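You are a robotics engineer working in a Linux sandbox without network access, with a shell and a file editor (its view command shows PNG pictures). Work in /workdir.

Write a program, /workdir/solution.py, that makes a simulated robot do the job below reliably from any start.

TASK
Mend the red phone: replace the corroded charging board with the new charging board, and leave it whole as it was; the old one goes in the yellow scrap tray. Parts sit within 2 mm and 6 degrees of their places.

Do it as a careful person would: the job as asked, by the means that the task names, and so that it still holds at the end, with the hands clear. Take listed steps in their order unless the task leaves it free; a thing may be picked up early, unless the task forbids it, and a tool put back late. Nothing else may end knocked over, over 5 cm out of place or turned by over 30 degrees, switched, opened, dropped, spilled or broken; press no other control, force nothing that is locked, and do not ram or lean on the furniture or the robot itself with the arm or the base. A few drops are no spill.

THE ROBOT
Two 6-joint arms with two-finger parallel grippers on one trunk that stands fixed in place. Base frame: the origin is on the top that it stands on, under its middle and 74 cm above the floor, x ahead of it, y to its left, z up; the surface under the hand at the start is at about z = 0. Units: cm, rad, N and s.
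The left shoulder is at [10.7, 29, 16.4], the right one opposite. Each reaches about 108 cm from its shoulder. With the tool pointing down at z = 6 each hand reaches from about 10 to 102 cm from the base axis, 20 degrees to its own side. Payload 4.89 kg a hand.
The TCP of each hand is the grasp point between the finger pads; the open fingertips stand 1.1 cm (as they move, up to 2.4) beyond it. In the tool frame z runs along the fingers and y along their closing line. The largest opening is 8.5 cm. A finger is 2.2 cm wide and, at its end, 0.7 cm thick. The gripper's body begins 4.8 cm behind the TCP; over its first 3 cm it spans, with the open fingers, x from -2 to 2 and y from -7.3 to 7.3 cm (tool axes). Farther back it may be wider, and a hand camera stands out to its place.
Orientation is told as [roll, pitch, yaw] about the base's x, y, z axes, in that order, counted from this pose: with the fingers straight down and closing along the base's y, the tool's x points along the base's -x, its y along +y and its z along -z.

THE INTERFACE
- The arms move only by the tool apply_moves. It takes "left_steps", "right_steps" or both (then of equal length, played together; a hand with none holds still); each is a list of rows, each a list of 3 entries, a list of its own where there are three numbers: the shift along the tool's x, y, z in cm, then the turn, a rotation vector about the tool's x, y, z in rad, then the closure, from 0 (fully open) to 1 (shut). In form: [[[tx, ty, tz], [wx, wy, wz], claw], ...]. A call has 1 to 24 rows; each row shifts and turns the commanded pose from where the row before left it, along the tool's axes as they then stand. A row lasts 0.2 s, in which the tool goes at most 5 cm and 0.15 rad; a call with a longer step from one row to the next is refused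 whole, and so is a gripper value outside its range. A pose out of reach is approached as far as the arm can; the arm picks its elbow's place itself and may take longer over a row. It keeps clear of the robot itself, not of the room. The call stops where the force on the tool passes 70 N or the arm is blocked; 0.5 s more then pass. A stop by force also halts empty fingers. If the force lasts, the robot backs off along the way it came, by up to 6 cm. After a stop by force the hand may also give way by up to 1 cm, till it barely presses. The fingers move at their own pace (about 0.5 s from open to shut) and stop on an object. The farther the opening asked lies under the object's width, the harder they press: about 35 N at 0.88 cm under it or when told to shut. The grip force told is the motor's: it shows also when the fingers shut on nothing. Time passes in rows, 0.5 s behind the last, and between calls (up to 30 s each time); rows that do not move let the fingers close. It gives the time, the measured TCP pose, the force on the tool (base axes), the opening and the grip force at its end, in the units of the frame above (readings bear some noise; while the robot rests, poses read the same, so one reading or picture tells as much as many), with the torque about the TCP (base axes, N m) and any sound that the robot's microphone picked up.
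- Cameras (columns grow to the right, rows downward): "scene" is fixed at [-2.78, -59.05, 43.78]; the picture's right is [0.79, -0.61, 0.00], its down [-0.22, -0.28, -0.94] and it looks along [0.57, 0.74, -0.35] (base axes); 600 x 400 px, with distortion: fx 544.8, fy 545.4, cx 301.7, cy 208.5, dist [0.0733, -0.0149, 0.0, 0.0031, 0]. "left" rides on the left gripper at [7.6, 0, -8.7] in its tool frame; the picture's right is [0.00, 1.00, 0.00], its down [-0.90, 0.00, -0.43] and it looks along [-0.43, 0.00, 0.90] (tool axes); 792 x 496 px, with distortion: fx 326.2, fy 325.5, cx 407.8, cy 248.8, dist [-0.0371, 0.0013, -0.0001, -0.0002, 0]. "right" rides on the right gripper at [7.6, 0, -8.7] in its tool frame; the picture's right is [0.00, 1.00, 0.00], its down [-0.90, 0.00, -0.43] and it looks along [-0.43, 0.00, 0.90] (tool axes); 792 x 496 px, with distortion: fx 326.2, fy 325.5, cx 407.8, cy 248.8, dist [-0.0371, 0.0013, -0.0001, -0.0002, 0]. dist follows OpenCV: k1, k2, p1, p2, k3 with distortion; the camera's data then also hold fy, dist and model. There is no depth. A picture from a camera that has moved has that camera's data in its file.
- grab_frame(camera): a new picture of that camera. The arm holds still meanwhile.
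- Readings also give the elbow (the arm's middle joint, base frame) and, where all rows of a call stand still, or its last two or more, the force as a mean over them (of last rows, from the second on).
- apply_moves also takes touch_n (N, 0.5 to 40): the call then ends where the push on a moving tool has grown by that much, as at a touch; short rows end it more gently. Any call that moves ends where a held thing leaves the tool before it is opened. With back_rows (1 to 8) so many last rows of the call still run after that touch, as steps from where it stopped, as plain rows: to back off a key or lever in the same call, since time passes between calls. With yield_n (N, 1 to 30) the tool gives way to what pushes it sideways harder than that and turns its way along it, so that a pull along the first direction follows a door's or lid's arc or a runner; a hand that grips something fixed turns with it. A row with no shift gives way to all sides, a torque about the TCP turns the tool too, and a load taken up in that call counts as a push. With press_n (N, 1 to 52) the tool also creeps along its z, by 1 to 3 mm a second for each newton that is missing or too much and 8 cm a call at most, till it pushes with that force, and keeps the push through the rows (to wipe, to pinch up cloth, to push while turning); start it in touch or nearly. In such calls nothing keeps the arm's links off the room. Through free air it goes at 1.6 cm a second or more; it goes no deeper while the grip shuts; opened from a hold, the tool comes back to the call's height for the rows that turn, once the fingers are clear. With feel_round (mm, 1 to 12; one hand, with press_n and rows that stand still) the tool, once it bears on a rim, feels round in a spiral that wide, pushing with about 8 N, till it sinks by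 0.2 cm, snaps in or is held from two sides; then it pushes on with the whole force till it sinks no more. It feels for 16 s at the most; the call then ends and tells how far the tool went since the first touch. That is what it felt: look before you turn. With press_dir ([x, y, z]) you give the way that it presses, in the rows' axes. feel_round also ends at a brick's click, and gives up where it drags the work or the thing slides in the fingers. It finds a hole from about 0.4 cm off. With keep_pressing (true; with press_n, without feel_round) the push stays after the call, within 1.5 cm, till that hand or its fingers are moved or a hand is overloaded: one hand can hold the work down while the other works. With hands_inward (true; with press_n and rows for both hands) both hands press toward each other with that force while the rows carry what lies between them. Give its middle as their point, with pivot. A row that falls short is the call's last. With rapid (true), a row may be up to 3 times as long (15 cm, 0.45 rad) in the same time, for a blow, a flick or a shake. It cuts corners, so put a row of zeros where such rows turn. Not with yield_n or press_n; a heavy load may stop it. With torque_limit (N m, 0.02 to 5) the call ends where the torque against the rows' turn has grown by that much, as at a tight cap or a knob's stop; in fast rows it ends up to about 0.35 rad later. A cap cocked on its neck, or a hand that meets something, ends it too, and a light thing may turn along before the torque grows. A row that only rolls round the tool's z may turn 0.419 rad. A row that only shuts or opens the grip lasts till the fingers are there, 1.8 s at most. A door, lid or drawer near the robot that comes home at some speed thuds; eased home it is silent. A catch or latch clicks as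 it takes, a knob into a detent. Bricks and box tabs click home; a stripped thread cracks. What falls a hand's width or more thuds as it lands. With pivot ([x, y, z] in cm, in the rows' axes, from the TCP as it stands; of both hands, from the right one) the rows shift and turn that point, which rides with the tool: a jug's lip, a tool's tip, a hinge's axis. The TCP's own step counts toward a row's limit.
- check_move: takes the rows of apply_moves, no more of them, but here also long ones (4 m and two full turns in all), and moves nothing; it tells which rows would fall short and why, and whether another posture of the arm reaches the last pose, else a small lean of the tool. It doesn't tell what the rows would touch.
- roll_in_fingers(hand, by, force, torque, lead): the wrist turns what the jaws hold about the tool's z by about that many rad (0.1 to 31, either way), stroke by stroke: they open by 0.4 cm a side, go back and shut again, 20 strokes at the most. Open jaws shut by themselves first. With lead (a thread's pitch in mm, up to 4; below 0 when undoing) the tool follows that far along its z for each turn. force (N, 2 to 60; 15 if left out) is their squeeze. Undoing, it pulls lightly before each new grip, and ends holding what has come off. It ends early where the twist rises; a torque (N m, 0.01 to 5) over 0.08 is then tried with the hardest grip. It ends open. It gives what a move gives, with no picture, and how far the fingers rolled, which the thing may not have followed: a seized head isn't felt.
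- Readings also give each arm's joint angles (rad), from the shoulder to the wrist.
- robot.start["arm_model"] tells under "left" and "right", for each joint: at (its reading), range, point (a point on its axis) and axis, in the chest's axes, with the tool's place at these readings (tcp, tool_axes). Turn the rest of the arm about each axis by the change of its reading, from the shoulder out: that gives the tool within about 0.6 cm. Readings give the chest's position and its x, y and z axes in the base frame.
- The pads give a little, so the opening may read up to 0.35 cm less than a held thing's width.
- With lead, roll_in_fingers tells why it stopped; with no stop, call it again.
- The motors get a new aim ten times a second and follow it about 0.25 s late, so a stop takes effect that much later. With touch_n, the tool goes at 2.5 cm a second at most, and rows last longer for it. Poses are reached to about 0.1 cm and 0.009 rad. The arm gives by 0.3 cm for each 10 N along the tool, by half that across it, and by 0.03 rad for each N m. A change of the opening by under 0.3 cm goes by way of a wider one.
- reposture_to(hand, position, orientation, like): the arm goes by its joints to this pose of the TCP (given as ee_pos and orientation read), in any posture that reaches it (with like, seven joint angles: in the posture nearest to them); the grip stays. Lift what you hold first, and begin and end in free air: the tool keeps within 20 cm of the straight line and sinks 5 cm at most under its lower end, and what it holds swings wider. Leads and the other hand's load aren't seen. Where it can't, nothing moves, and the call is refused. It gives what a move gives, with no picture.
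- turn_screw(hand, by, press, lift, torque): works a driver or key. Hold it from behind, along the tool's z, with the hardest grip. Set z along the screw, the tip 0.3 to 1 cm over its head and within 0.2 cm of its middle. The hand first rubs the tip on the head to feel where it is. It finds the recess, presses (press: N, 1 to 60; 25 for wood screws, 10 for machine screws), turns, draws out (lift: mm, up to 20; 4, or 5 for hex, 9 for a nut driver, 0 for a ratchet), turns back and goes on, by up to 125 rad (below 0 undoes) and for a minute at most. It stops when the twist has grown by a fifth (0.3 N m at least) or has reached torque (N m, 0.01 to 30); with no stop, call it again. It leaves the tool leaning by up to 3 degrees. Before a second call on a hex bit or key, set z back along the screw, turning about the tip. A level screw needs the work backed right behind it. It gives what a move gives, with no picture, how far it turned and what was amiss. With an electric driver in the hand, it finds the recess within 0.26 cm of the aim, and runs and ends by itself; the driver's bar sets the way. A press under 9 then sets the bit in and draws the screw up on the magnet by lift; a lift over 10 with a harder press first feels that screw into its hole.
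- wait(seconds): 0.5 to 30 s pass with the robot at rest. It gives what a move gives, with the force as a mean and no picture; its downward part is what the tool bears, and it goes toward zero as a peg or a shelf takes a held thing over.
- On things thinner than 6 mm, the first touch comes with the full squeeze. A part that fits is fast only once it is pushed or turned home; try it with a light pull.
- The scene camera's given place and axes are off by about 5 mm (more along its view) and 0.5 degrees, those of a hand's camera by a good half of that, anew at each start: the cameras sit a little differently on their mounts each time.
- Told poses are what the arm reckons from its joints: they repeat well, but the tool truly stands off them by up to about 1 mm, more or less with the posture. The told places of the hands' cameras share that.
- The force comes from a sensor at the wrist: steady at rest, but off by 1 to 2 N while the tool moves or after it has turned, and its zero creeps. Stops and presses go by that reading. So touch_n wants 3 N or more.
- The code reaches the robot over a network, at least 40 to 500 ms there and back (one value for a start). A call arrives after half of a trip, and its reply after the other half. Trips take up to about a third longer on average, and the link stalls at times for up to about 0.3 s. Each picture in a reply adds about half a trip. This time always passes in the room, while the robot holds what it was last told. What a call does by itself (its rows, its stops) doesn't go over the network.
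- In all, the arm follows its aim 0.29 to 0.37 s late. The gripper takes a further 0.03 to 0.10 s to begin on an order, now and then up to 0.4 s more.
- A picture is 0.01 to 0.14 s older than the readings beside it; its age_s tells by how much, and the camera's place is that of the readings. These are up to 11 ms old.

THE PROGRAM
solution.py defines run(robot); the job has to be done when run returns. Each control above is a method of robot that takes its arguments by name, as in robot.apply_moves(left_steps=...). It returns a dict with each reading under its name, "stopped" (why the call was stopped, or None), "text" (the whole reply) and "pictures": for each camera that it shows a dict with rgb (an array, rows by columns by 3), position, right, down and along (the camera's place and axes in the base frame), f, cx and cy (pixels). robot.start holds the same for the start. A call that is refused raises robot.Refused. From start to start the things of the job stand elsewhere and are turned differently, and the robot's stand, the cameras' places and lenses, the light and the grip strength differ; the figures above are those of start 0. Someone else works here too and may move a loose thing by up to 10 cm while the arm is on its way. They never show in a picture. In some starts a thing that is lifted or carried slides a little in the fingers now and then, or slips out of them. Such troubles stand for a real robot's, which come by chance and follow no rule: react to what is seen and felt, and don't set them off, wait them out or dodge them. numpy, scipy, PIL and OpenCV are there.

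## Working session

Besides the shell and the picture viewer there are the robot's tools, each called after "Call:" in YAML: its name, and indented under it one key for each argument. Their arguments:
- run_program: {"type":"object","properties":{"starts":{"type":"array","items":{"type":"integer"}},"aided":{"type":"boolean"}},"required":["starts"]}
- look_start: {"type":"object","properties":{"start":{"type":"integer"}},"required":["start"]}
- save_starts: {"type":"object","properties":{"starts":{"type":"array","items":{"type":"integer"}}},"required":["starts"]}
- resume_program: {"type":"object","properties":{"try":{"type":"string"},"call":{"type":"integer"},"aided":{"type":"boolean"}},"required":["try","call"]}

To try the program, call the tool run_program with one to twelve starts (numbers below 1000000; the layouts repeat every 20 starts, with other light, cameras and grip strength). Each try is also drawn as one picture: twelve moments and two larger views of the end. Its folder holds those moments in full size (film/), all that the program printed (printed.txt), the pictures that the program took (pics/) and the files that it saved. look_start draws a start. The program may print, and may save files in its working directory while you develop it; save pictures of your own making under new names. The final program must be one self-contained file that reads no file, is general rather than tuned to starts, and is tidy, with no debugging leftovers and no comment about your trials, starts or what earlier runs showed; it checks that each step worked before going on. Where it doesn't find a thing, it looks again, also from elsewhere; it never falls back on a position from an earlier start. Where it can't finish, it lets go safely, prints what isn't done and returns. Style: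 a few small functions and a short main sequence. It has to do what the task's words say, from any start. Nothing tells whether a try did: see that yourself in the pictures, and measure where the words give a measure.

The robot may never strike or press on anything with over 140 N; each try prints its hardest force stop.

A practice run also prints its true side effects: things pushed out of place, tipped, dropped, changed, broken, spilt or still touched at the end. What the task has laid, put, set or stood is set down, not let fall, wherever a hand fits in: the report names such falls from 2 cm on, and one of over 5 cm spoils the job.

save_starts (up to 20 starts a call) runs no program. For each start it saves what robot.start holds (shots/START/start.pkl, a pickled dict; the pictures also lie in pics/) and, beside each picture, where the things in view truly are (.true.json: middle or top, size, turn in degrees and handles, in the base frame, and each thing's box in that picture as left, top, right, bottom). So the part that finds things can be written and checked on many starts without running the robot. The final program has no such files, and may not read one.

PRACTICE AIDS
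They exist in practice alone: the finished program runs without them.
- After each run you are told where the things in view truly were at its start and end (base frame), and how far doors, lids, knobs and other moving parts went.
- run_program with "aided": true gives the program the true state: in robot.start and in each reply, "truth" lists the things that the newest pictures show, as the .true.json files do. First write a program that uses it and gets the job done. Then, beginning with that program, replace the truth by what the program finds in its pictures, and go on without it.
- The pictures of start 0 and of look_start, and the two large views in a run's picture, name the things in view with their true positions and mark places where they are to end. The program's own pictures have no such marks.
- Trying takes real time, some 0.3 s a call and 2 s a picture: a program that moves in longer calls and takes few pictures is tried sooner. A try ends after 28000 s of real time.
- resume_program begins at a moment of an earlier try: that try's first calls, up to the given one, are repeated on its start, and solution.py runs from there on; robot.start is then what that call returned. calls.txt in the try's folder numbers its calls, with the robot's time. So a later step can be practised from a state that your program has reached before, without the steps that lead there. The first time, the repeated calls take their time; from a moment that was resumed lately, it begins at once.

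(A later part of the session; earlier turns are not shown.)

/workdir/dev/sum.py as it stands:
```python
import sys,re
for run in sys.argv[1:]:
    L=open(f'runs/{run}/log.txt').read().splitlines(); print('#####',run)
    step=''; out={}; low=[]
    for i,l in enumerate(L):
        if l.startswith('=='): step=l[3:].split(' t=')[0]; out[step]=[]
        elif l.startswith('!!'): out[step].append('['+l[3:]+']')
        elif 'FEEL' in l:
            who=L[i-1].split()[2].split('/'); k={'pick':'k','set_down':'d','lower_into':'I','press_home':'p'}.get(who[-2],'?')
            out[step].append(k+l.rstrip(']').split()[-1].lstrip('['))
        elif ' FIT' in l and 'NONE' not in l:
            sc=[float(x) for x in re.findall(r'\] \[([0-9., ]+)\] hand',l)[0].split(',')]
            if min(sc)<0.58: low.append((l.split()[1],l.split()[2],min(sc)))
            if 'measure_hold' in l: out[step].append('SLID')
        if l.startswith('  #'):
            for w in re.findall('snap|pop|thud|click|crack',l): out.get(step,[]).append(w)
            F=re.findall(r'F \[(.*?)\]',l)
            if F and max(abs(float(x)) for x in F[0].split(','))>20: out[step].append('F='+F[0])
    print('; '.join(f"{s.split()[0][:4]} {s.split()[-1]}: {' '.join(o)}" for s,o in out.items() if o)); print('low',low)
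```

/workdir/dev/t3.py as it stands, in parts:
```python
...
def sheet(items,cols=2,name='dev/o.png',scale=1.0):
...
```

Call:
run_program:
  starts: [115,116,117,118,119,100,101,107,108,109,110,114]
  aided: false

```text
start 115: the program ran to its end; ended at 505 s after 395 calls; force stops 0; side effects: none; picture: runs/026_start115/film.png
truly, at the start (base frame, cm): new charging board middle [27.8, -9.5, 1.7], turned -90.0 degrees; red back shell middle [38.8, 13.5, 3.9], turned -90.0 degrees; fix scrap top [43.8, -16.5, 1.2], turned -90.0 degrees; phone repair leaflet middle [64.0, 13.5, 13.3], turned -90.0 degrees; yellow scrap tray middle [43.8, -16.5, 1.9], turned -90.0 degrees; clamped phone middle [38.8, 13.5, 2.3], turned -90.0 degrees; green repair board middle [36.8, 13.5, 0.8], turned -90.0 degrees
truly, at the end (base frame, cm): red back shell middle [38.7, 13.5, 3.9], turned -90.0 degrees; corroded charging board middle [43.9, -16.5, 1.4], turned 180.0 degrees; fix scrap top [43.8, -16.5, 1.2], turned -90.0 degrees; yellow scrap tray middle [43.8, -16.5, 1.9], turned -90.0 degrees; clamped phone middle [38.7, 13.5, 2.3], turned -90.0 degrees; phone repair leaflet middle [64.0, 13.5, 13.3], turned -90.0 degrees; green repair board middle [36.8, 13.5, 0.8], turned -90.0 degrees
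END t 505.3

start 116: the program ran to its end; ended at 596 s after 388 calls; force stops 0; side effects: none; picture: runs/026_start116/film.png
truly, at the start (base frame, cm): new charging board middle [27.8, -9.5, 1.7], turned -90.0 degrees; red back shell middle [38.8, 13.5, 3.9], turned -90.0 degrees; fix scrap top [43.8, -16.5, 1.2], turned -90.0 degrees; phone repair leaflet middle [64.0, 13.5, 13.3], turned -90.0 degrees; yellow scrap tray middle [43.8, -16.5, 1.9], turned -90.0 degrees; clamped phone middle [38.8, 13.5, 2.3], turned -90.0 degrees; green repair board middle [36.8, 13.5, 0.8], turned -90.0 degrees
truly, at the end (base frame, cm): red back shell middle [38.8, 13.5, 3.9], turned -90.0 degrees; corroded charging board middle [43.9, -16.5, 1.4], turned -180.0 degrees; fix scrap top [43.8, -16.5, 1.2], turned -90.0 degrees; yellow scrap tray middle [43.8, -16.5, 1.9], turned -90.0 degrees; clamped phone middle [38.8, 13.5, 2.3], turned -90.0 degrees; green repair board middle [36.8, 13.5, 0.8], turned -90.0 degrees; phone repair leaflet middle [64.0, 13.5, 13.3], turned -90.0 degrees
END t 595.6

start 117: the program ran to its end; ended at 583 s after 468 calls; force stops 0; side effects: none; picture: runs/026_start117/film.png
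truly, at the start (base frame, cm): new charging board middle [27.8, -9.5, 1.7], turned -90.0 degrees; red back shell middle [38.8, 13.5, 3.9], turned -90.0 degrees; fix scrap top [43.8, -16.5, 1.2], turned -90.0 degrees; yellow scrap tray middle [43.8, -16.5, 1.9], turned -90.0 degrees; phone repair leaflet middle [64.0, 13.5, 13.3], turned -90.0 degrees; clamped phone middle [38.8, 13.5, 2.3], turned -90.0 degrees; green repair board middle [36.8, 13.5, 0.8], turned -90.0 degrees
truly, at the end (base frame, cm): red back shell middle [38.8, 13.5, 3.9], turned -90.0 degrees; corroded charging board middle [43.8, -16.6, 1.4], turned 179.0 degrees; fix scrap top [43.8, -16.5, 1.2], turned -90.0 degrees; yellow scrap tray middle [43.8, -16.5, 1.9], turned -90.0 degrees; clamped phone middle [38.8, 13.5, 2.3], turned -90.0 degrees; green repair board middle [36.8, 13.5, 0.8], turned -90.0 degrees; phone repair leaflet middle [64.0, 13.5, 13.3], turned -90.0 degrees
coil: it slipped out of the fingers
coil: the fingers came down on something
coil: it lies askew in the fingers
END t 582.5

start 118: the program ran to its end; ended at 544 s after 385 calls; force stops 0; side effects: none; picture: runs/026_start118/film.png
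truly, at the start (base frame, cm): new charging board middle [27.8, -9.5, 1.7], turned -90.0 degrees; red back shell middle [38.8, 13.5, 3.9], turned -90.0 degrees; fix scrap top [43.8, -16.5, 1.2], turned -90.0 degrees; phone repair leaflet middle [64.0, 13.5, 13.3], turned -90.0 degrees; yellow scrap tray middle [43.8, -16.5, 1.9], turned -90.0 degrees; clamped phone middle [38.8, 13.5, 2.3], turned -90.0 degrees; green repair board middle [36.8, 13.5, 0.8], turned -90.0 degrees
truly, at the end (base frame, cm): red back shell middle [38.8, 13.5, 3.9], turned -90.0 degrees; corroded charging board middle [43.9, -16.4, 1.4], turned -180.0 degrees; fix scrap top [43.8, -16.5, 1.2], turned -90.0 degrees; yellow scrap tray middle [43.8, -16.5, 1.9], turned -90.0 degrees; clamped phone middle [38.8, 13.5, 2.3], turned -90.0 degrees; phone repair leaflet middle [64.0, 13.5, 13.3], turned -90.0 degrees; green repair board middle [36.8, 13.5, 0.8], turned -90.0 degrees
END t 544.2

start 119: the program ran to its end; ended at 531 s after 390 calls; force stops 0; side effects: none; picture: runs/026_start119/film.png
truly, at the start (base frame, cm): new charging board middle [27.8, -9.5, 1.7], turned -90.0 degrees; red back shell middle [38.8, 13.5, 3.9], turned -90.0 degrees; fix scrap top [43.8, -16.5, 1.2], turned -90.0 degrees; yellow scrap tray middle [43.8, -16.5, 1.9], turned -90.0 degrees; phone repair leaflet middle [64.0, 13.5, 13.3], turned -90.0 degrees; clamped phone middle [38.8, 13.5, 2.3], turned -90.0 degrees; green repair board middle [36.8, 13.5, 0.8], turned -90.0 degrees
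truly, at the end (base frame, cm): red back shell middle [38.7, 13.5, 3.9], turned -90.0 degrees; corroded charging board middle [43.9, -16.5, 1.4], turned -179.0 degrees; fix scrap top [43.8, -16.5, 1.2], turned -90.0 degrees; yellow scrap tray middle [43.8, -16.5, 1.9], turned -90.0 degrees; clamped phone middle [38.7, 13.5, 2.3], turned -90.0 degrees; green repair board middle [36.8, 13.5, 0.8], turned -90.0 degrees; phone repair leaflet middle [64.0, 13.5, 13.3], turned -90.0 degrees
END t 530.6

start 100: the program ran to its end; ended at 577 s after 413 calls; force stops 0; side effects: none; picture: runs/026_start100/film.png
truly, at the start (base frame, cm): new charging board middle [27.8, -9.5, 1.7], turned -90.0 degrees; red back shell middle [38.8, 13.5, 3.9], turned -90.0 degrees; fix scrap top [42.2, -5.8, 1.2], turned 80.0 degrees; yellow scrap tray middle [42.2, -5.8, 1.9], turned 80.0 degrees; phone repair leaflet middle [64.2, 11.9, 13.3], turned -90.0 degrees; clamped phone middle [38.8, 13.5, 2.3], turned -90.0 degrees; green repair board middle [36.8, 13.5, 0.8], turned -90.0 degrees
truly, at the end (base frame, cm): red back shell middle [38.8, 13.5, 3.9], turned -90.0 degrees; corroded charging board middle [42.4, -5.8, 1.4], turned 171.0 degrees; fix scrap top [42.3, -5.8, 1.2], turned 80.0 degrees; yellow scrap tray middle [42.3, -5.8, 1.9], turned 80.0 degrees; clamped phone middle [38.8, 13.5, 2.3], turned -90.0 degrees; green repair board middle [36.8, 13.5, 0.8], turned -90.0 degrees; phone repair leaflet middle [64.2, 11.9, 13.3], turned -90.0 degrees
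corroded board: it slipped out of the fingers
END t 577.2

start 101: the program ran to its end; ended at 513 s after 394 calls; force stops 0; side effects: none; picture: runs/026_start101/film.png
truly, at the start (base frame, cm): new charging board middle [22.8, -14.5, 1.7], turned -90.0 degrees; red back shell middle [33.8, 8.5, 3.9], turned -90.0 degrees; fix scrap top [35.2, -13.8, 1.2], turned -175.0 degrees; phone repair leaflet middle [59.6, 9.2, 13.3], turned -91.0 degrees; yellow scrap tray middle [35.2, -13.8, 1.9], turned -175.0 degrees; clamped phone middle [33.8, 8.5, 2.3], turned -90.0 degrees; green repair board middle [31.8, 8.5, 0.8], turned -90.0 degrees
truly, at the end (base frame, cm): red back shell middle [33.8, 8.5, 3.9], turned -90.0 degrees; corroded charging board middle [35.2, -13.5, 1.4], turned -84.0 degrees; fix scrap top [35.2, -13.8, 1.2], turned -175.0 degrees; yellow scrap tray middle [35.2, -13.8, 1.9], turned -175.0 degrees; clamped phone middle [33.8, 8.5, 2.3], turned -90.0 degrees; green repair board middle [31.8, 8.5, 0.8], turned -90.0 degrees; phone repair leaflet middle [59.6, 9.2, 13.3], turned -91.0 degrees
END t 513.2

start 107: the program ran to its end; ended at 479 s after 390 calls; force stops 0; side effects: none; picture: runs/026_start107/film.png
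truly, at the start (base frame, cm): new charging board middle [27.8, -4.5, 1.7], turned -90.0 degrees; red back shell middle [38.8, 18.5, 3.9], turned -90.0 degrees; fix scrap top [43.8, -11.5, 1.2], turned -90.0 degrees; phone repair leaflet middle [64.6, 23.0, 13.3], turned -90.0 degrees; yellow scrap tray middle [43.8, -11.5, 1.9], turned -90.0 degrees; clamped phone middle [38.8, 18.5, 2.3], turned -90.0 degrees; green repair board middle [36.8, 18.5, 0.8], turned -90.0 degrees
truly, at the end (base frame, cm): red back shell middle [38.8, 18.5, 3.9], turned -90.0 degrees; corroded charging board middle [43.9, -11.4, 1.4], turned -180.0 degrees; fix scrap top [43.8, -11.5, 1.2], turned -90.0 degrees; yellow scrap tray middle [43.8, -11.5, 1.9], turned -90.0 degrees; clamped phone middle [38.8, 18.5, 2.3], turned -90.0 degrees; green repair board middle [36.8, 18.5, 0.8], turned -90.0 degrees; phone repair leaflet middle [64.6, 23.0, 13.3], turned -90.0 degrees
END t 479.4

start 108: the program ran to its end; ended at 485 s after 389 calls; force stops 0; side effects: none; picture: runs/026_start108/film.png
truly, at the start (base frame, cm): new charging board middle [22.8, -4.5, 1.7], turned -90.0 degrees; red back shell middle [33.8, 18.5, 3.9], turned -90.0 degrees; fix scrap top [24.1, -12.8, 1.2], turned -9.0 degrees; phone repair leaflet middle [59.6, 17.6, 13.3], turned -89.0 degrees; clamped phone middle [33.8, 18.5, 2.3], turned -90.0 degrees; green repair board middle [31.8, 18.5, 0.8], turned -90.0 degrees; yellow scrap tray middle [24.1, -12.8, 1.9], turned -9.0 degrees
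truly, at the end (base frame, cm): red back shell middle [33.8, 18.5, 3.9], turned -90.0 degrees; corroded charging board middle [24.3, -12.8, 1.4], turned -98.0 degrees; fix scrap top [24.1, -12.8, 1.2], turned -9.0 degrees; yellow scrap tray middle [24.1, -12.8, 1.9], turned -9.0 degrees; clamped phone middle [33.8, 18.5, 2.3], turned -90.0 degrees; green repair board middle [31.8, 18.5, 0.8], turned -90.0 degrees
END t 485.3

start 109: the program ran to its end; ended at 626 s after 387 calls; force stops 0; side effects: none; picture: runs/026_start109/film.png
truly, at the start (base frame, cm): new charging board middle [27.8, -9.5, 1.7], turned -90.0 degrees; red back shell middle [38.8, 13.5, 3.9], turned -90.0 degrees; fix scrap top [38.8, -10.8, 1.2], turned -95.0 degrees; yellow scrap tray middle [38.8, -10.8, 1.9], turned -95.0 degrees; phone repair leaflet middle [64.0, 13.5, 13.3], turned -90.0 degrees; clamped phone middle [38.8, 13.5, 2.3], turned -90.0 degrees; green repair board middle [36.8, 13.5, 0.8], turned -90.0 degrees
truly, at the end (base frame, cm): red back shell middle [38.8, 13.5, 3.9], turned -90.0 degrees; corroded charging board middle [38.9, -10.8, 1.4], turned 175.0 degrees; fix scrap top [38.8, -10.8, 1.2], turned -95.0 degrees; yellow scrap tray middle [38.8, -10.8, 1.9], turned -95.0 degrees; clamped phone middle [38.8, 13.5, 2.3], turned -90.0 degrees; green repair board middle [36.8, 13.5, 0.8], turned -90.0 degrees; phone repair leaflet middle [64.0, 13.5, 13.3], turned -90.0 degrees
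END t 625.5

start 110: the program ran to its end; ended at 490 s after 386 calls; force stops 0; side effects: none; picture: runs/026_start110/film.png
truly, at the start (base frame, cm): new charging board middle [22.8, -4.5, 1.7], turned -90.0 degrees; red back shell middle [33.8, 18.5, 3.9], turned -90.0 degrees; fix scrap top [38.8, -11.5, 1.2], turned -90.0 degrees; phone repair leaflet middle [59.5, 15.4, 13.3], turned -91.0 degrees; yellow scrap tray middle [38.8, -11.5, 1.9], turned -90.0 degrees; clamped phone middle [33.8, 18.5, 2.3], turned -90.0 degrees
truly, at the end (base frame, cm): red back shell middle [33.8, 18.5, 3.9], turned -90.0 degrees; corroded charging board middle [38.7, -11.5, 1.4], turned 180.0 degrees; fix scrap top [38.8, -11.5, 1.2], turned -90.0 degrees; yellow scrap tray middle [38.8, -11.5, 1.9], turned -90.0 degrees; phone repair leaflet middle [59.5, 15.4, 13.3], turned -91.0 degrees; clamped phone middle [33.8, 18.5, 2.3], turned -90.0 degrees; green repair board middle [31.8, 18.5, 0.8], turned -90.0 degrees
END t 489.6

start 114: the program ran to its end; ended at 408 s after 357 calls; force stops 0; side effects: none; picture: runs/026_start114/film.png
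truly, at the start (base frame, cm): new charging board middle [22.8, -9.5, 1.7], turned -90.0 degrees; red back shell middle [33.8, 13.5, 3.9], turned -90.0 degrees; fix scrap top [38.8, -16.5, 1.2], turned -90.0 degrees; phone repair leaflet middle [59.0, 13.5, 13.3], turned -90.0 degrees; yellow scrap tray middle [38.8, -16.5, 1.9], turned -90.0 degrees; clamped phone middle [33.8, 13.5, 2.3], turned -90.0 degrees; green repair board middle [31.8, 13.5, 0.8], turned -90.0 degrees
truly, at the end (base frame, cm): new charging board middle [22.8, -9.5, 1.7], turned -90.0 degrees; brown flex strip middle [40.6, 6.0, 1.2], turned -87.0 degrees; black speaker module middle [31.4, 29.1, 1.1], turned -90.0 degrees; silver connector cover middle [33.8, 0.5, 1.1], turned -90.0 degrees; grey charging coil middle [44.4, 13.4, 1.3], turned -90.0 degrees; red back shell middle [40.1, 34.8, 2.3], turned -89.0 degrees; corroded charging board middle [33.8, 19.6, 3.0], turned -90.0 degrees; fix scrap top [38.8, -16.5, 1.2], turned -90.0 degrees; phone repair leaflet middle [59.0, 13.5, 13.3], turned -90.0 degrees; clamped phone middle [33.8, 13.5, 2.3], turned -90.0 degrees; green repair board middle [31.8, 13.5, 0.8], turned -90.0 degrees; yellow scrap tray middle [38.8, -16.5, 1.9], turned -90.0 degrees
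flex strip: it slipped out of the fingers
flex strip: the arm did not get there
flex strip: the fingers came down on something
flex strip: the fingers came down on something
flex strip: the flex strip is not where it was expected
flex strip: the flex strip is not where it was expected
flex strip: the flex strip is not where it was expected
flex strip: the flex strip is not where it was expected
flex strip: the flex strip is not where it was expected
flex strip: the flex strip is not where it was expected
flex strip: the flex strip is not where it was expected
flex strip: the fingers did not close on it
Stopped: the flex strip gave trouble 12 times. Not done:
  take out (flex strip)
  scrap (corroded board)
  put in (new board)
  put in (flex strip)
  put in (speaker)
  put in (connector cover)
  put in (coil)
  put in (back shell)
  check tray (corroded board)
END t 408.1
```

```bash
cd /workdir; awk '/== take_out flex/,0' runs/026_start114/log.txt | cut -c1-210 | head -90
```

```text
== take_out flex strip t=162.1
  #136 165.4 take_out/survey/go n=6 [34.09, 7.5, 21.7] [0.0, 0.0, 1.567] F [0.1, -0.8, 0.0] gap 8.53 0.1  
 FIT v34 phone holder take_out/survey/confirm [33.812 13.503  1.78  -0.    -0.    -0.002] [0.92] hand [ -0.311   6.061 -19.906   0.004] 0.1s
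  #139 168.1 take_out/survey/go n=3 [34.1, 11.64, 9.7] [0.0, 0.005, 1.567] F [1.3, -0.5, 0.4] gap 8.53 0.0  
 FIT v35 phone holder take_out/survey/confirm [33.811 13.504  1.78   0.    -0.    -0.001] [0.85] hand [-0.326  1.954 -7.912  0.004] 0.1s
  #142 170.8 take_out/pick/go n=3 [33.85, 18.6, 7.3] [0.0, 0.007, 1.567] F [0.2, -0.2, 0.4] gap 1.99 0.0  
 FIT v36 flex strip take_out/pick/confirm [33.81  13.82   3.612  0.    -0.    -0.001] [0.92] hand [-0.012 -4.769 -3.682  0.003] 0.1s
  #145 173.1 take_out/pick/settle/go n=1 [33.84, 18.62, 6.34] [0.0, 0.003, 1.567] F [1.3, 0.2, 0.3] gap 1.99 0.1  
  #146 175.8 take_out/pick/feel_down n=9 [33.82, 18.62, 5.67] [0.0, 0.005, 1.567] F [-0.4, -0.4, 0.8] gap 1.99 0.1  stopped in row 9 (right hand): TOUCH
   FEEL from [ 0.027 -0.05   0.715 -0.003  0.    -0.003] to [ 0.006 -0.05   0.045]
  #147 176.8 take_out/pick n=1 [33.88, 18.7, 5.74] [0.0, 0.005, 1.576] F [-0.7, -0.2, 0.1] gap 1.99 0.0  
 FIT v37 flex strip take_out/pick/confirm [33.809 13.827  3.647  0.    -0.    -0.   ] [0.94] hand [-0.097 -4.876 -2.118  0.003] 0.1s
  #150 179.9 take_out/pick/grip/fingers n=3 [33.81, 18.71, 5.76] [-0.002, -0.003, 1.576] F [-1.4, -0.5, 0.3] gap 1.32 26.3  
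  #151 181.5 take_out/pick/rise/go n=4 [33.86, 18.67, 7.25] [-0.002, -0.003, 1.576] F [-0.3, -0.7, 0.1] gap 1.32 26.9 pop 
  #152 183.2 take_out/park/carry/go n=5 [42.51, 8.06, 7.23] [0.0, -0.005, 1.576] F [-1.2, -0.2, 0.3] gap 0.36 0.1  
!! flex strip: it slipped out of the fingers
  #153 184.0 rise/go n=1 [42.52, 8.06, 7.24] [-0.002, -0.003, 1.576] F [-0.5, -0.3, 0.2] gap 0.36 0.1  stopped in row 1 (right hand): the held thing left the tool; the commanded pose is now the
!! flex strip: the arm did not get there
  #154 184.9 rise/go n=1 [42.5, 8.04, 8.33] [-0.002, -0.003, 1.576] F [-0.8, -0.4, -0.1] gap 0.36 0.1  
  #155 186.3 take_out/locate/sight/go n=3 [42.73, 0.83, 19.53] [0.0, 0.0, 1.574] F [-0.9, 0.4, 0.3] gap 8.53 0.1  
 FIT v38 flex strip take_out/locate/sight [41.047  6.216  1.071  0.031  0.561  0.127] [0.55] hand [ -1.666   5.408 -18.449   0.033] 0.3s
  #158 189.7 take_out/locate/sight/go n=2 [41.25, 2.49, 11.83] [0.0, 0.004, 1.575] F [0.2, -0.2, 0.0] gap 8.53 0.0  
  #161 192.1 take_out/locate/sight/go n=2 [41.29, 10.62, 11.87] [0.0, 0.005, 1.575] F [-0.9, -0.8, 0.1] gap 8.53 0.0  
 FIT v40 flex strip take_out/locate/sight [41.164  6.039  1.361 -0.004  0.722  0.11 ] [0.49, 0.52] hand [ -0.145  -4.54  -10.518  -0.001] 0.8s
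  #164 195.6 take_out/survey/go n=3 [34.05, 7.45, 21.6] [-0.002, 0.0, 1.574] F [-0.9, 0.2, 0.5] gap 8.53 0.0  
 FIT v41 phone holder take_out/survey/confirm [33.828 13.53   1.78  -0.     0.    -0.   ] [0.87] hand [ -0.202   6.12  -19.828   0.002] 0.1s
  #167 198.2 take_out/survey/go n=3 [34.11, 11.55, 9.64] [0.0, 0.002, 1.566] F [-1.1, 0.1, 0.7] gap 8.53 0.0  
 FIT v42 phone holder take_out/survey/confirm [33.824 13.499  1.78  -0.     0.     0.   ] [0.88] hand [-0.285  1.958 -7.84  -0.   ] 0.1s
  #170 201.1 take_out/pick/go n=4 [41.25, 10.86, 7.6] [0.398, -0.003, 1.679] F [-0.3, -0.8, 0.3] gap 1.91 0.1  
 FIT v43 flex strip take_out/pick/confirm [41.052  6.03   1.458 -0.005  0.722  0.108] [0.65] hand [ 1.724 -4.809 -5.924 -0.008] 0.1s
  #173 203.6 take_out/pick/settle/go n=2 [42.06, 11.03, 5.36] [0.4, -0.003, 1.679] F [-0.4, -0.3, 0.3] gap 1.91 0.2  
  #174 206.6 take_out/pick/feel_down n=22 [41.7, 11.0, 4.55] [0.398, -0.002, 1.679] F [0.5, 0.0, -0.1] gap 1.95 0.2  stopped in row 12 (right hand): TOUCH
  #175 208.0 take_out/pick/feel_down n=14 [41.69, 11.0, 4.55] [0.398, -0.002, 1.679] F [0.6, 0.5, 0.2] gap 1.95 0.4  stopped in row 4 (right hand): TOUCH
   FEEL from [0.039 0.001 2.183 0.006 0.    0.   ] to [0.012 0.014 1.293]
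!! flex strip: the fingers came down on something
  #176 209.6 rise/go n=4 [41.69, 10.98, 8.78] [0.402, 0.003, 1.679] F [0.2, 0.6, 0.8] gap 1.91 0.0  
  #177 211.1 take_out/locate/sight/go n=4 [41.42, 3.76, 19.7] [0.007, 0.0, 1.571] F [-0.8, -0.2, 0.4] gap 8.53 0.1  
 FIT v44 flex strip take_out/locate/sight [40.611  6.172  1.21   0.127 -0.66   0.032] [0.57] hand [ -0.679   2.44  -18.49    0.129] 0.3s
  #180 214.8 take_out/locate/sight/go n=2 [40.85, 2.47, 11.87] [0.004, 0.005, 1.571] F [-0.5, 0.1, 1.1] gap 8.53 0.1  
  #183 217.2 take_out/locate/sight/go n=2 [40.87, 10.6, 11.89] [0.002, 0.009, 1.571] F [0.0, 0.2, 0.3] gap 8.53 0.1  
 FIT v46 flex strip take_out/locate/sight [40.518  5.98   1.746  0.083 -0.862  0.049] [0.51, 0.52] hand [ -0.323  -4.569 -10.167   0.093] 1.1s
  #186 221.0 take_out/survey/go n=3 [34.11, 7.5, 21.6] [0.0, 0.006, 1.571] F [-0.5, -0.2, 0.1] gap 8.53 0.2  
 FIT v47 phone holder take_out/survey/confirm [33.815 13.44   1.78   0.    -0.    -0.   ] [0.9] hand [ -0.264   6.089 -19.788   0.007] 0.1s
  #189 223.7 take_out/survey/go n=3 [34.07, 11.59, 9.7] [0.002, 0.009, 1.571] F [-0.4, -0.2, 0.9] gap 8.53 0.1  
 FIT v48 phone holder take_out/survey/confirm [33.816 13.495  1.78   0.    -0.    -0.001] [0.81] hand [-0.227  1.94  -7.867  0.007] 0.1s
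  #192 230.6 take_out/pick/go n=24 [39.36, 10.64, 7.59] [0.396, 0.031, -1.475] F [1.3, -0.3, 2.9] gap 1.99 0.1  
 FIT v49 flex strip take_out/pick/confirm [40.18   6.232  2.018 -0.064  0.863 -3.068] [0.52] hand [ 1.735  4.649 -5.172 -0.021] 0.2s
  #195 233.2 take_out/pick/settle/go n=2 [38.03, 10.76, 6.45] [0.392, 0.023, -1.464] F [1.6, 0.1, 3.0] gap 1.99 0.1  
  #196 236.7 take_out/pick/feel_down n=24 [38.54, 10.81, 5.3] [0.392, 0.023, -1.464] F [0.3, 0.2, 1.2] gap 1.99 0.0  stopped in row 15 (right hand): TOUCH
  #197 238.0 take_out/pick/feel_down n=13 [38.51, 10.82, 5.3] [0.4, 0.019, -1.464] F [0.6, 0.0, 0.2] gap 1.99 0.1  stopped in row 4 (right hand): TOUCH
   FEEL from [-0.004  0.033  2.457 -0.001 -0.007 -0.002] to [-0.002  0.049  1.21 ]
!! flex strip: the fingers came down on something
  #198 239.3 rise/go n=3 [38.47, 10.8, 8.8] [0.4, 0.019, -1.464] F [-1.1, -0.6, -0.2] gap 1.99 0.1  
  #199 244.9 take_out/locate/sight/go n=24 [40.46, 3.9, 19.61] [0.002, -0.003, 1.578] F [-2.8, -0.4, -3.3] gap 8.53 0.0  
 FIT v50 flex strip take_out/locate/sight [40.619  6.138  1.107  0.105 -0.708  0.045] [0.54] hand [  0.198   2.163 -18.521   0.099] 0.3s
  #202 248.3 take_out/locate/sight/go n=2 [40.91, 2.45, 11.9] [0.003, -0.004, 1.576] F [-2.1, -0.3, -2.6] gap 8.53 0.0  
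  #205 250.9 take_out/locate/sight/go n=2 [40.86, 10.6, 11.85] [0.002, 0.0, 1.576] F [-2.0, -0.6, -3.2] gap 8.53 0.0  
 FIT v52 flex strip take_out/locate/sight [40.54   5.949  1.825  0.052 -0.867  0.073] [0.55, 0.52] hand [ -0.344  -4.579 -10.035   0.055] 1.0s
  #208 254.3 take_out/survey/go n=3 [34.09, 7.44, 21.56] [0.0, 0.0, 1.576] F [-2.1, 0.0, -3.5] gap 8.53 0.0  
 FIT v53 phone holder take_out/survey/confirm [33.792 13.503  1.78   0.     0.    -0.002] [0.93] hand [ -0.177   6.104 -19.769   0.002] 0.4s
  #211 257.1 take_out/survey/go n=3 [34.09, 11.57, 9.62] [0.003, 0.003, 1.576] F [-1.6, 0.3, -3.0] gap 8.53 0.1  
 FIT v54 phone holder take_out/survey/confirm [33.827 13.506  1.78   0.     0.    -0.   ] [0.85] hand [-0.217  1.945 -7.819  0.001] 0.1s
  #214 259.9 take_out/pick/go n=4 [40.45, 0.99, 7.55] [-0.395, -0.021, 1.677] F [-2.5, 0.0, -2.5] gap 1.6 0.1  
 FIT v55 flex strip take_out/pick/confirm NONE 0.1s
!! flex strip: the flex strip is not where it was expected
  #217 262.2 rise/go n=1 [40.41, 0.99, 8.71] [-0.396, -0.016, 1.677] F [-3.2, 0.4, -2.6] gap 1.6 0.0  
  #218 263.8 take_out/locate/sight/go n=4 [40.75, 3.54, 19.58] [0.002, 0.002, 1.575] F [-2.6, 0.5, -3.6] gap 8.53 0.0  
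 FIT v56 flex strip take_out/locate/sight [40.585  6.133  1.169  0.129 -0.686  0.032] [0.54] hand [ -0.127   2.62  -18.416   0.131] 0.4s
  #221 267.2 take_out/locate/sight/go n=2 [40.85, 2.47, 11.88] [0.004, 0.002, 1.575] F [-2.1, 0.7, -2.9] gap 8.53 0.0  
  #224 269.7 take_out/locate/sight/go n=2 [40.79, 10.56, 11.83] [0.002, 0.005, 1.574] F [-2.1, 0.2, -2.4] gap 8.53 0.1  
 FIT v58 flex strip take_out/locate/sight [40.517  5.983  1.872  0.052 -0.871  0.073] [0.5, 0.5] hand [-0.267 -4.556 -9.957  0.055] 0.7s
  #227 273.0 take_out/survey/go n=3 [34.03, 7.45, 21.56] [0.0, 0.0, 1.574] F [-1.6, 0.5, -3.1] gap 8.53 0.0  
 FIT v59 phone holder take_out/survey/confirm [33.807 13.531  1.78  -0.    -0.    -0.   ] [0.9] hand [ -0.194   6.122 -19.778   0.002] 0.2s
  #230 275.8 take_out/survey/go n=3 [34.1, 11.59, 9.6] [0.004, 0.004, 1.574] F [-1.4, 0.0, -2.7] gap 8.53 0.0  
 FIT v60 phone holder take_out/survey/confirm [33.807 13.51   1.78   0.    -0.    -0.001] [0.83] hand [-0.261  1.947 -7.797  0.002] 0.1s
  #233 278.7 take_out/pick/go n=4 [40.36, 1.07, 7.52] [-0.396, -0.016, 1.674] F [-2.7, 0.4, -2.8] gap 1.64 0.1  
 FIT v61 flex strip take_out/pick/confirm NONE 0.1s
!! flex strip: the flex strip is not where it was expected
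  #236 281.2 rise/go n=2 [40.46, 1.09, 8.75] [-0.398, -0.014, 1.674] F [-2.3, -0.7, -3.0] gap 1.64 0.1  
  #237 282.8 take_out/locate/sight/go n=4 [40.74, 3.64, 19.59] [0.0, -0.001, 1.576] F [-2.6, -0.2, -3.1] gap 8.48 0.0  
 FIT v62 flex strip take_out/locate/sight [40.575  6.133  1.136  0.132 -0.672  0.028] [0.55] hand [ -0.125   2.466 -18.467   0.13 ] 0.4s
  #240 286.3 take_out/locate/sight/go n=2 [40.87, 2.48, 11.86] [0.002, -0.001, 1.576] F [-2.6, 0.4, -2.3] gap 8.48 0.0  
  #243 288.6 take_out/locate/sight/go n=2 [40.79, 10.58, 11.86] [0.002, 0.002, 1.574] F [-1.7, 0.1, -2.7] gap 8.48 0.1  
 FIT v64 flex strip take_out/locate/sight [40.509  5.992  1.925  0.068 -0.869  0.061] [0.5, 0.52] hand [-0.286 -4.606 -9.926  0.064] 0.7s
  #246 292.0 take_out/survey/go n=3 [34.08, 7.52, 21.58] [-0.002, -0.003, 1.576] F [-1.6, -0.5, -3.1] gap 8.48 0.0  
 FIT v65 phone holder take_out/survey/confirm [33.793 13.52   1.78   0.     0.     0.   ] [0.91] hand [ -0.226   5.962 -19.802  -0.002] 0.1s
  #249 294.6 take_out/survey/go n=3 [34.04, 11.61, 9.67] [0.002, 0.0, 1.576] F [-2.4, 0.5, -3.1] gap 8.48 0.1  
 FIT v66 phone holder take_out/survey/confirm [33.796 13.498  1.78   0.     0.    -0.   ] [0.84] hand [-0.229  1.893 -7.784 -0.002] 0.1s
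  #252 297.5 take_out/pick/go n=4 [40.43, 1.07, 7.52] [-0.396, -0.025, 1.667] F [-2.8, 0.1, -2.8] gap 1.64 0.1  
 FIT v67 flex strip take_out/pick/confirm NONE 0.1s
```

```bash
cd /workdir; python3 dev/sum.py 026_start117 026_start100 026_start101 026_start115 026_start116 026_start118 026_start119 026_start107 026_start108 026_start109 026_start110 | cut -c1-900; grep -B4 -A1 "slipped" runs/026_start117/log.txt runs/026_start100/log.txt | cut -c1-260
```

```text
##### 026_start117
take shell: k-0.096 pop d-0.028; take coil: k-0.229 pop d-0.06; take cover: k-0.166 pop d0.177; take speaker: k-0.218 pop d-0.087; take strip: k-0.053 pop d-0.02; scra board: k-0.064 d0.061; put_ board: k-0.102 I-0.013 p-0.106; put_ strip: k-0.145 snap I-0.036 p-0.12 p-0.12; put_ speaker: k-0.074 snap I0.005; put_ cover: k-0.078 snap I0.033; put_ coil: k-0.202 [coil: it slipped out of the fingers] k0.698 [coil: the fingers came down on something] k-0.048 [coil: it lies askew in the fingers] d-0.022 k-0.185 snap I0.008; put_ shell: k-0.159 snap I-0.056; chec board: [END t 582.5]
low []
##### 026_start100
take shell: k-0.107 pop d0.007; take coil: k-0.122 pop d-0.045; take cover: k0.013 pop d0.096; take speaker: k-0.197 pop d-0.028; take strip: k0.069 pop d-0.058; scra board: k0.027 [corroded board: it slipped out of the fingers] k-0.315 d0.13; put_ board: k0.03 I-0.037 p0.046; put_ strip: k-0.2 I0.146 snap p0.027 p0.047; put_ speaker: k0.074 snap I0.024; put_ cover: k0.014 snap I-0.005; put_ coil: k-0.121 snap I0.016; put_ shell: k-0.131 snap I0.002; chec board: [END t 577.2]
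low []
##### 026_start101
take shell: k-0.169 pop d-0.041; take coil: k-0.171 pop d-0.063; take cover: k-0.12 pop d-0.083; take speaker: k-0.256 pop d-0.085; take strip: k-0.012 pop d-0.073; scra board: k-0.036 d0.091; put_ board: k-0.066 I0.001 p-0.027; put_ strip: k-0.15 I0.027 snap p-0.03 p-0.06; put_ speaker: k-0.05 snap I0.014; put_ cover: k-0.089 snap I-0.012; put_ coil: k-0.15 snap I-0.014; put_ shell: k-0.205 I0.29 snap; chec board: [END t 513.2]
low [('v43', 'scrap', 0.52), ('v87', 'corroded', 0.55)]
##### 026_start115
take shell: k-0.131 pop d-0.022; take coil: k-0.156 pop d-0.073; take cover: k-0.049 pop d-0.11; take speaker: k-0.221 pop d0.001; take strip: k-0.004 pop d-0.055; scra board: k0.024 d0.037; put_ board: k-0.021 I-0.041 p-0.034; put_ strip: k-0.194 I0.088 snap p-0.027 p-0.017; put_ speaker: k0.019 snap I-0.014; put_ cover: k0.004 snap I0.003; put_ coil: k-0.119 snap I0.006; put_ shell: k-0.126 snap I0.007; chec board: [END t 505.3]
low [('v43', 'scrap', 0.54)]
##### 026_start116
take shell: k-0.15 pop d0.018; take coil: k-0.148 pop d-0.067; take cover: k-0.039 pop d-0.095; take speaker: k-0.17 pop d-0.016; take strip: k0.01 pop d-0.069; scra board: k0.012 d0.156; put_ board: k0.007 I0.009 p-0.027; put_ strip: k-0.212 I0.116 snap p-0.022 p-0.022; put_ speaker: k0.034 snap I0.021; put_ cover: k-0.011 snap I-0.01; put_ coil: k-0.146 snap I0.005; put_ shell: k-0.145 snap I-0.028; chec board: [END t 595.6]
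low []
##### 026_start118
take shell: k-0.142 pop d-0.005; take coil: k-0.186 pop d-0.068; take cover: k-0.046 pop d-0.103; take speaker: k-0.14 pop d-0.118; take strip: k0.028 pop d-0.048; scra board: k-0.021 d0.077; put_ board: k-0.01 I-0.01 p-0.024; put_ strip: k-0.146 snap I-0.016 p-0.062 p-0.042; put_ speaker: k-0.01 snap I0.046; put_ cover: k-0.038 snap I-0.018; put_ coil: k-0.134 snap I-0.002; put_ shell: k-0.186 snap I-0.017; chec board: [END t 544.2]
low []
##### 026_start119
take shell: k-0.179 pop d-0.03; take coil: k-0.19 pop d-0.056; take cover: k-0.139 pop d-0.025; take speaker: k-0.239 pop d-0.093; take strip: k-0.017 pop d-0.07; scra board: k-0.066 d0.146; put_ board: k-0.067 I-0.02 p-0.029; put_ strip: k-0.205 snap I-0.014 p-0.023 p-0.033; put_ speaker: k-0.077 snap I0.045; put_ cover: k-0.089 snap I-0.032; put_ coil: k-0.142 snap I-0.007; put_ shell: k-0.162 snap I0.037; chec board: [END t 530.6]
low [('v87', 'corroded', 0.57)]
##### 026_start107
take shell: k-0.144 pop d-0.003; take coil: k-0.144 pop d-0.057; take cover: k-0.071 pop d-0.09; take speaker: k-0.193 pop d-0.107; take strip: k0.083 pop d-0.055; scra board: k0.024 d0.126; put_ board: k-0.028 I-0.013 p-0.016; put_ strip: k-0.172 snap I0.018 p-0.035 p-0.005; put_ speaker: k-0.03 snap I0.027; put_ cover: k-0.02 snap I0.019; put_ coil: k-0.148 snap I0.007; put_ shell: k-0.133 snap I0.003; chec board: [END t 479.4]
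low []
##### 026_start108
take shell: k-0.082 pop d0.007; take coil: k-0.113 pop d-0.021; take cover: k-0.031 pop d-0.046; take speaker: k-0.238 pop d-0.005; take strip: k0.12 pop d-0.027; scra board: k0.056 d0.107; put_ board: k0.044 I-0.014 p0.053; put_ strip: k-0.252 I0.095 snap p0.068 p0.038; put_ speaker: k0.07 snap I0.01; put_ cover: k-0.002 snap I-0.043; put_ coil: k-0.115 snap I0.034; put_ shell: k-0.095 snap I-0.009; chec board: [END t 485.3]
low [('v11', 'scrap', 0.51), ('v87', 'corroded', 0.55), ('v89', 'corroded', 0.53)]
##### 026_start109
take shell: k-0.172 pop d-0.005; take coil: k-0.172 pop d-0.038; take cover: k-0.099 pop d-0.031; take speaker: k-0.176 pop d-0.075; take strip: k0.054 pop d-0.106; scra board: k0.022 d0.132; put_ board: k-0.016 I-0.007 p-0.057; put_ strip: k-0.174 snap I0.019 p0.027 p0.027; put_ speaker: k-0.001 snap I0.012; put_ cover: k-0.036 snap I-0.018; put_ coil: k-0.191 snap I-0.01; put_ shell: k-0.171 snap I-0.027; chec board: [END t 625.5]
low []
##### 026_start110
take shell: k-0.141 pop d0.035; take coil: k-0.156 pop d-0.06; take cover: k-0.068 pop d-0.038; take speaker: k-0.191 pop d-0.094; take strip: k0.061 pop d-0.076; scra board: k0.003 d0.085; put_ board: k-0.023 I-0.019 p-0.008; put_ strip: k-0.24 I0.125 snap p-0.011 p-0.011; put_ speaker: k0.002 snap I-0.007; put_ cover: k-0.033 snap I-0.029; put_ coil: k-0.113 snap I0.027; put_ shell: k-0.169 snap I-0.032; chec board: [END t 489.6]
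low [('v87', 'corroded', 0.57)]
runs/026_start117/log.txt- FIT v75 coil put_in/pick/confirm [49.485 13.718  1.727 -0.001 -0.001 -0.006] [0.79] hand [ 0.025 -0.018 -1.173  0.002] 0.1s
runs/026_start117/log.txt-  #332 404.4 put_in/pick/grip/fingers n=3 [49.46, 13.74, 2.92] [0.0, 0.003, 1.562] F [0.3, 0.2, 0.1] gap 5.71 37.3  
runs/026_start117/log.txt-  #333 406.7 put_in/pick/rise/go n=8 [49.47, 13.75, 6.56] [0.0, 0.002, 1.564] F [-0.1, 0.2, -0.8] gap 5.71 38.1  
runs/026_start117/log.txt-  #334 408.3 put_in/carry/go n=4 [39.85, 13.88, 6.59] [0.001, 0.003, 1.564] F [-0.2, 0.3, 0.2] gap 4.68 0.1  stopped in row 4 (right hand): the held thing left the tool; the commanded pose is now the
runs/026_start117/log.txt:!! coil: it slipped out of the fingers
runs/026_start117/log.txt-  #335 409.4 rise/go n=2 [39.83, 13.87, 8.05] [0.0, 0.003, 1.564] F [0.0, -0.1, -0.5] gap 4.68 0.2  
--
runs/026_start100/log.txt- FIT v42 corroded board scrap/pick/confirm [38.777 19.624  3.17   0.001  0.    -0.001] [0.76] hand [-0.04   0.034 -1.78   0.001] 0.1s
runs/026_start100/log.txt-  #172 237.6 scrap/pick/grip/fingers n=3 [38.83, 19.59, 4.97] [0.002, 0.0, 1.568] F [0.5, -0.1, 0.3] gap 5.19 32.4  
runs/026_start100/log.txt-  #173 239.3 scrap/pick/rise/go n=4 [38.85, 19.57, 6.57] [0.002, 0.0, 1.568] F [0.2, 0.5, -0.8] gap 5.19 33.3  
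runs/026_start100/log.txt-  #174 241.5 scrap/carry/go n=14 [40.16, 8.82, 6.65] [0.005, 0.002, 0.824] F [-1.6, -1.4, 1.1] gap 4.21 0.1  stopped in row 8 (right hand): the held thing left the tool; the commanded pose is now the
runs/026_start100/log.txt:!! corroded board: it slipped out of the fingers
runs/026_start100/log.txt-  #175 242.8 rise/go n=2 [40.18, 8.97, 8.06] [0.007, 0.004, 0.838] F [-1.7, -2.0, 1.0] gap 4.21 0.0  
```

```bash
cd /workdir; python3 -c "
import sys; sys.path.insert(0,'dev')
from t3 import *
sheet([('026_start114',37),('026_start114',39),('026_start114',40),('026_start114',43),('026_start114',45),('026_start114',46)],2)
"
```

```text
(no output)
```

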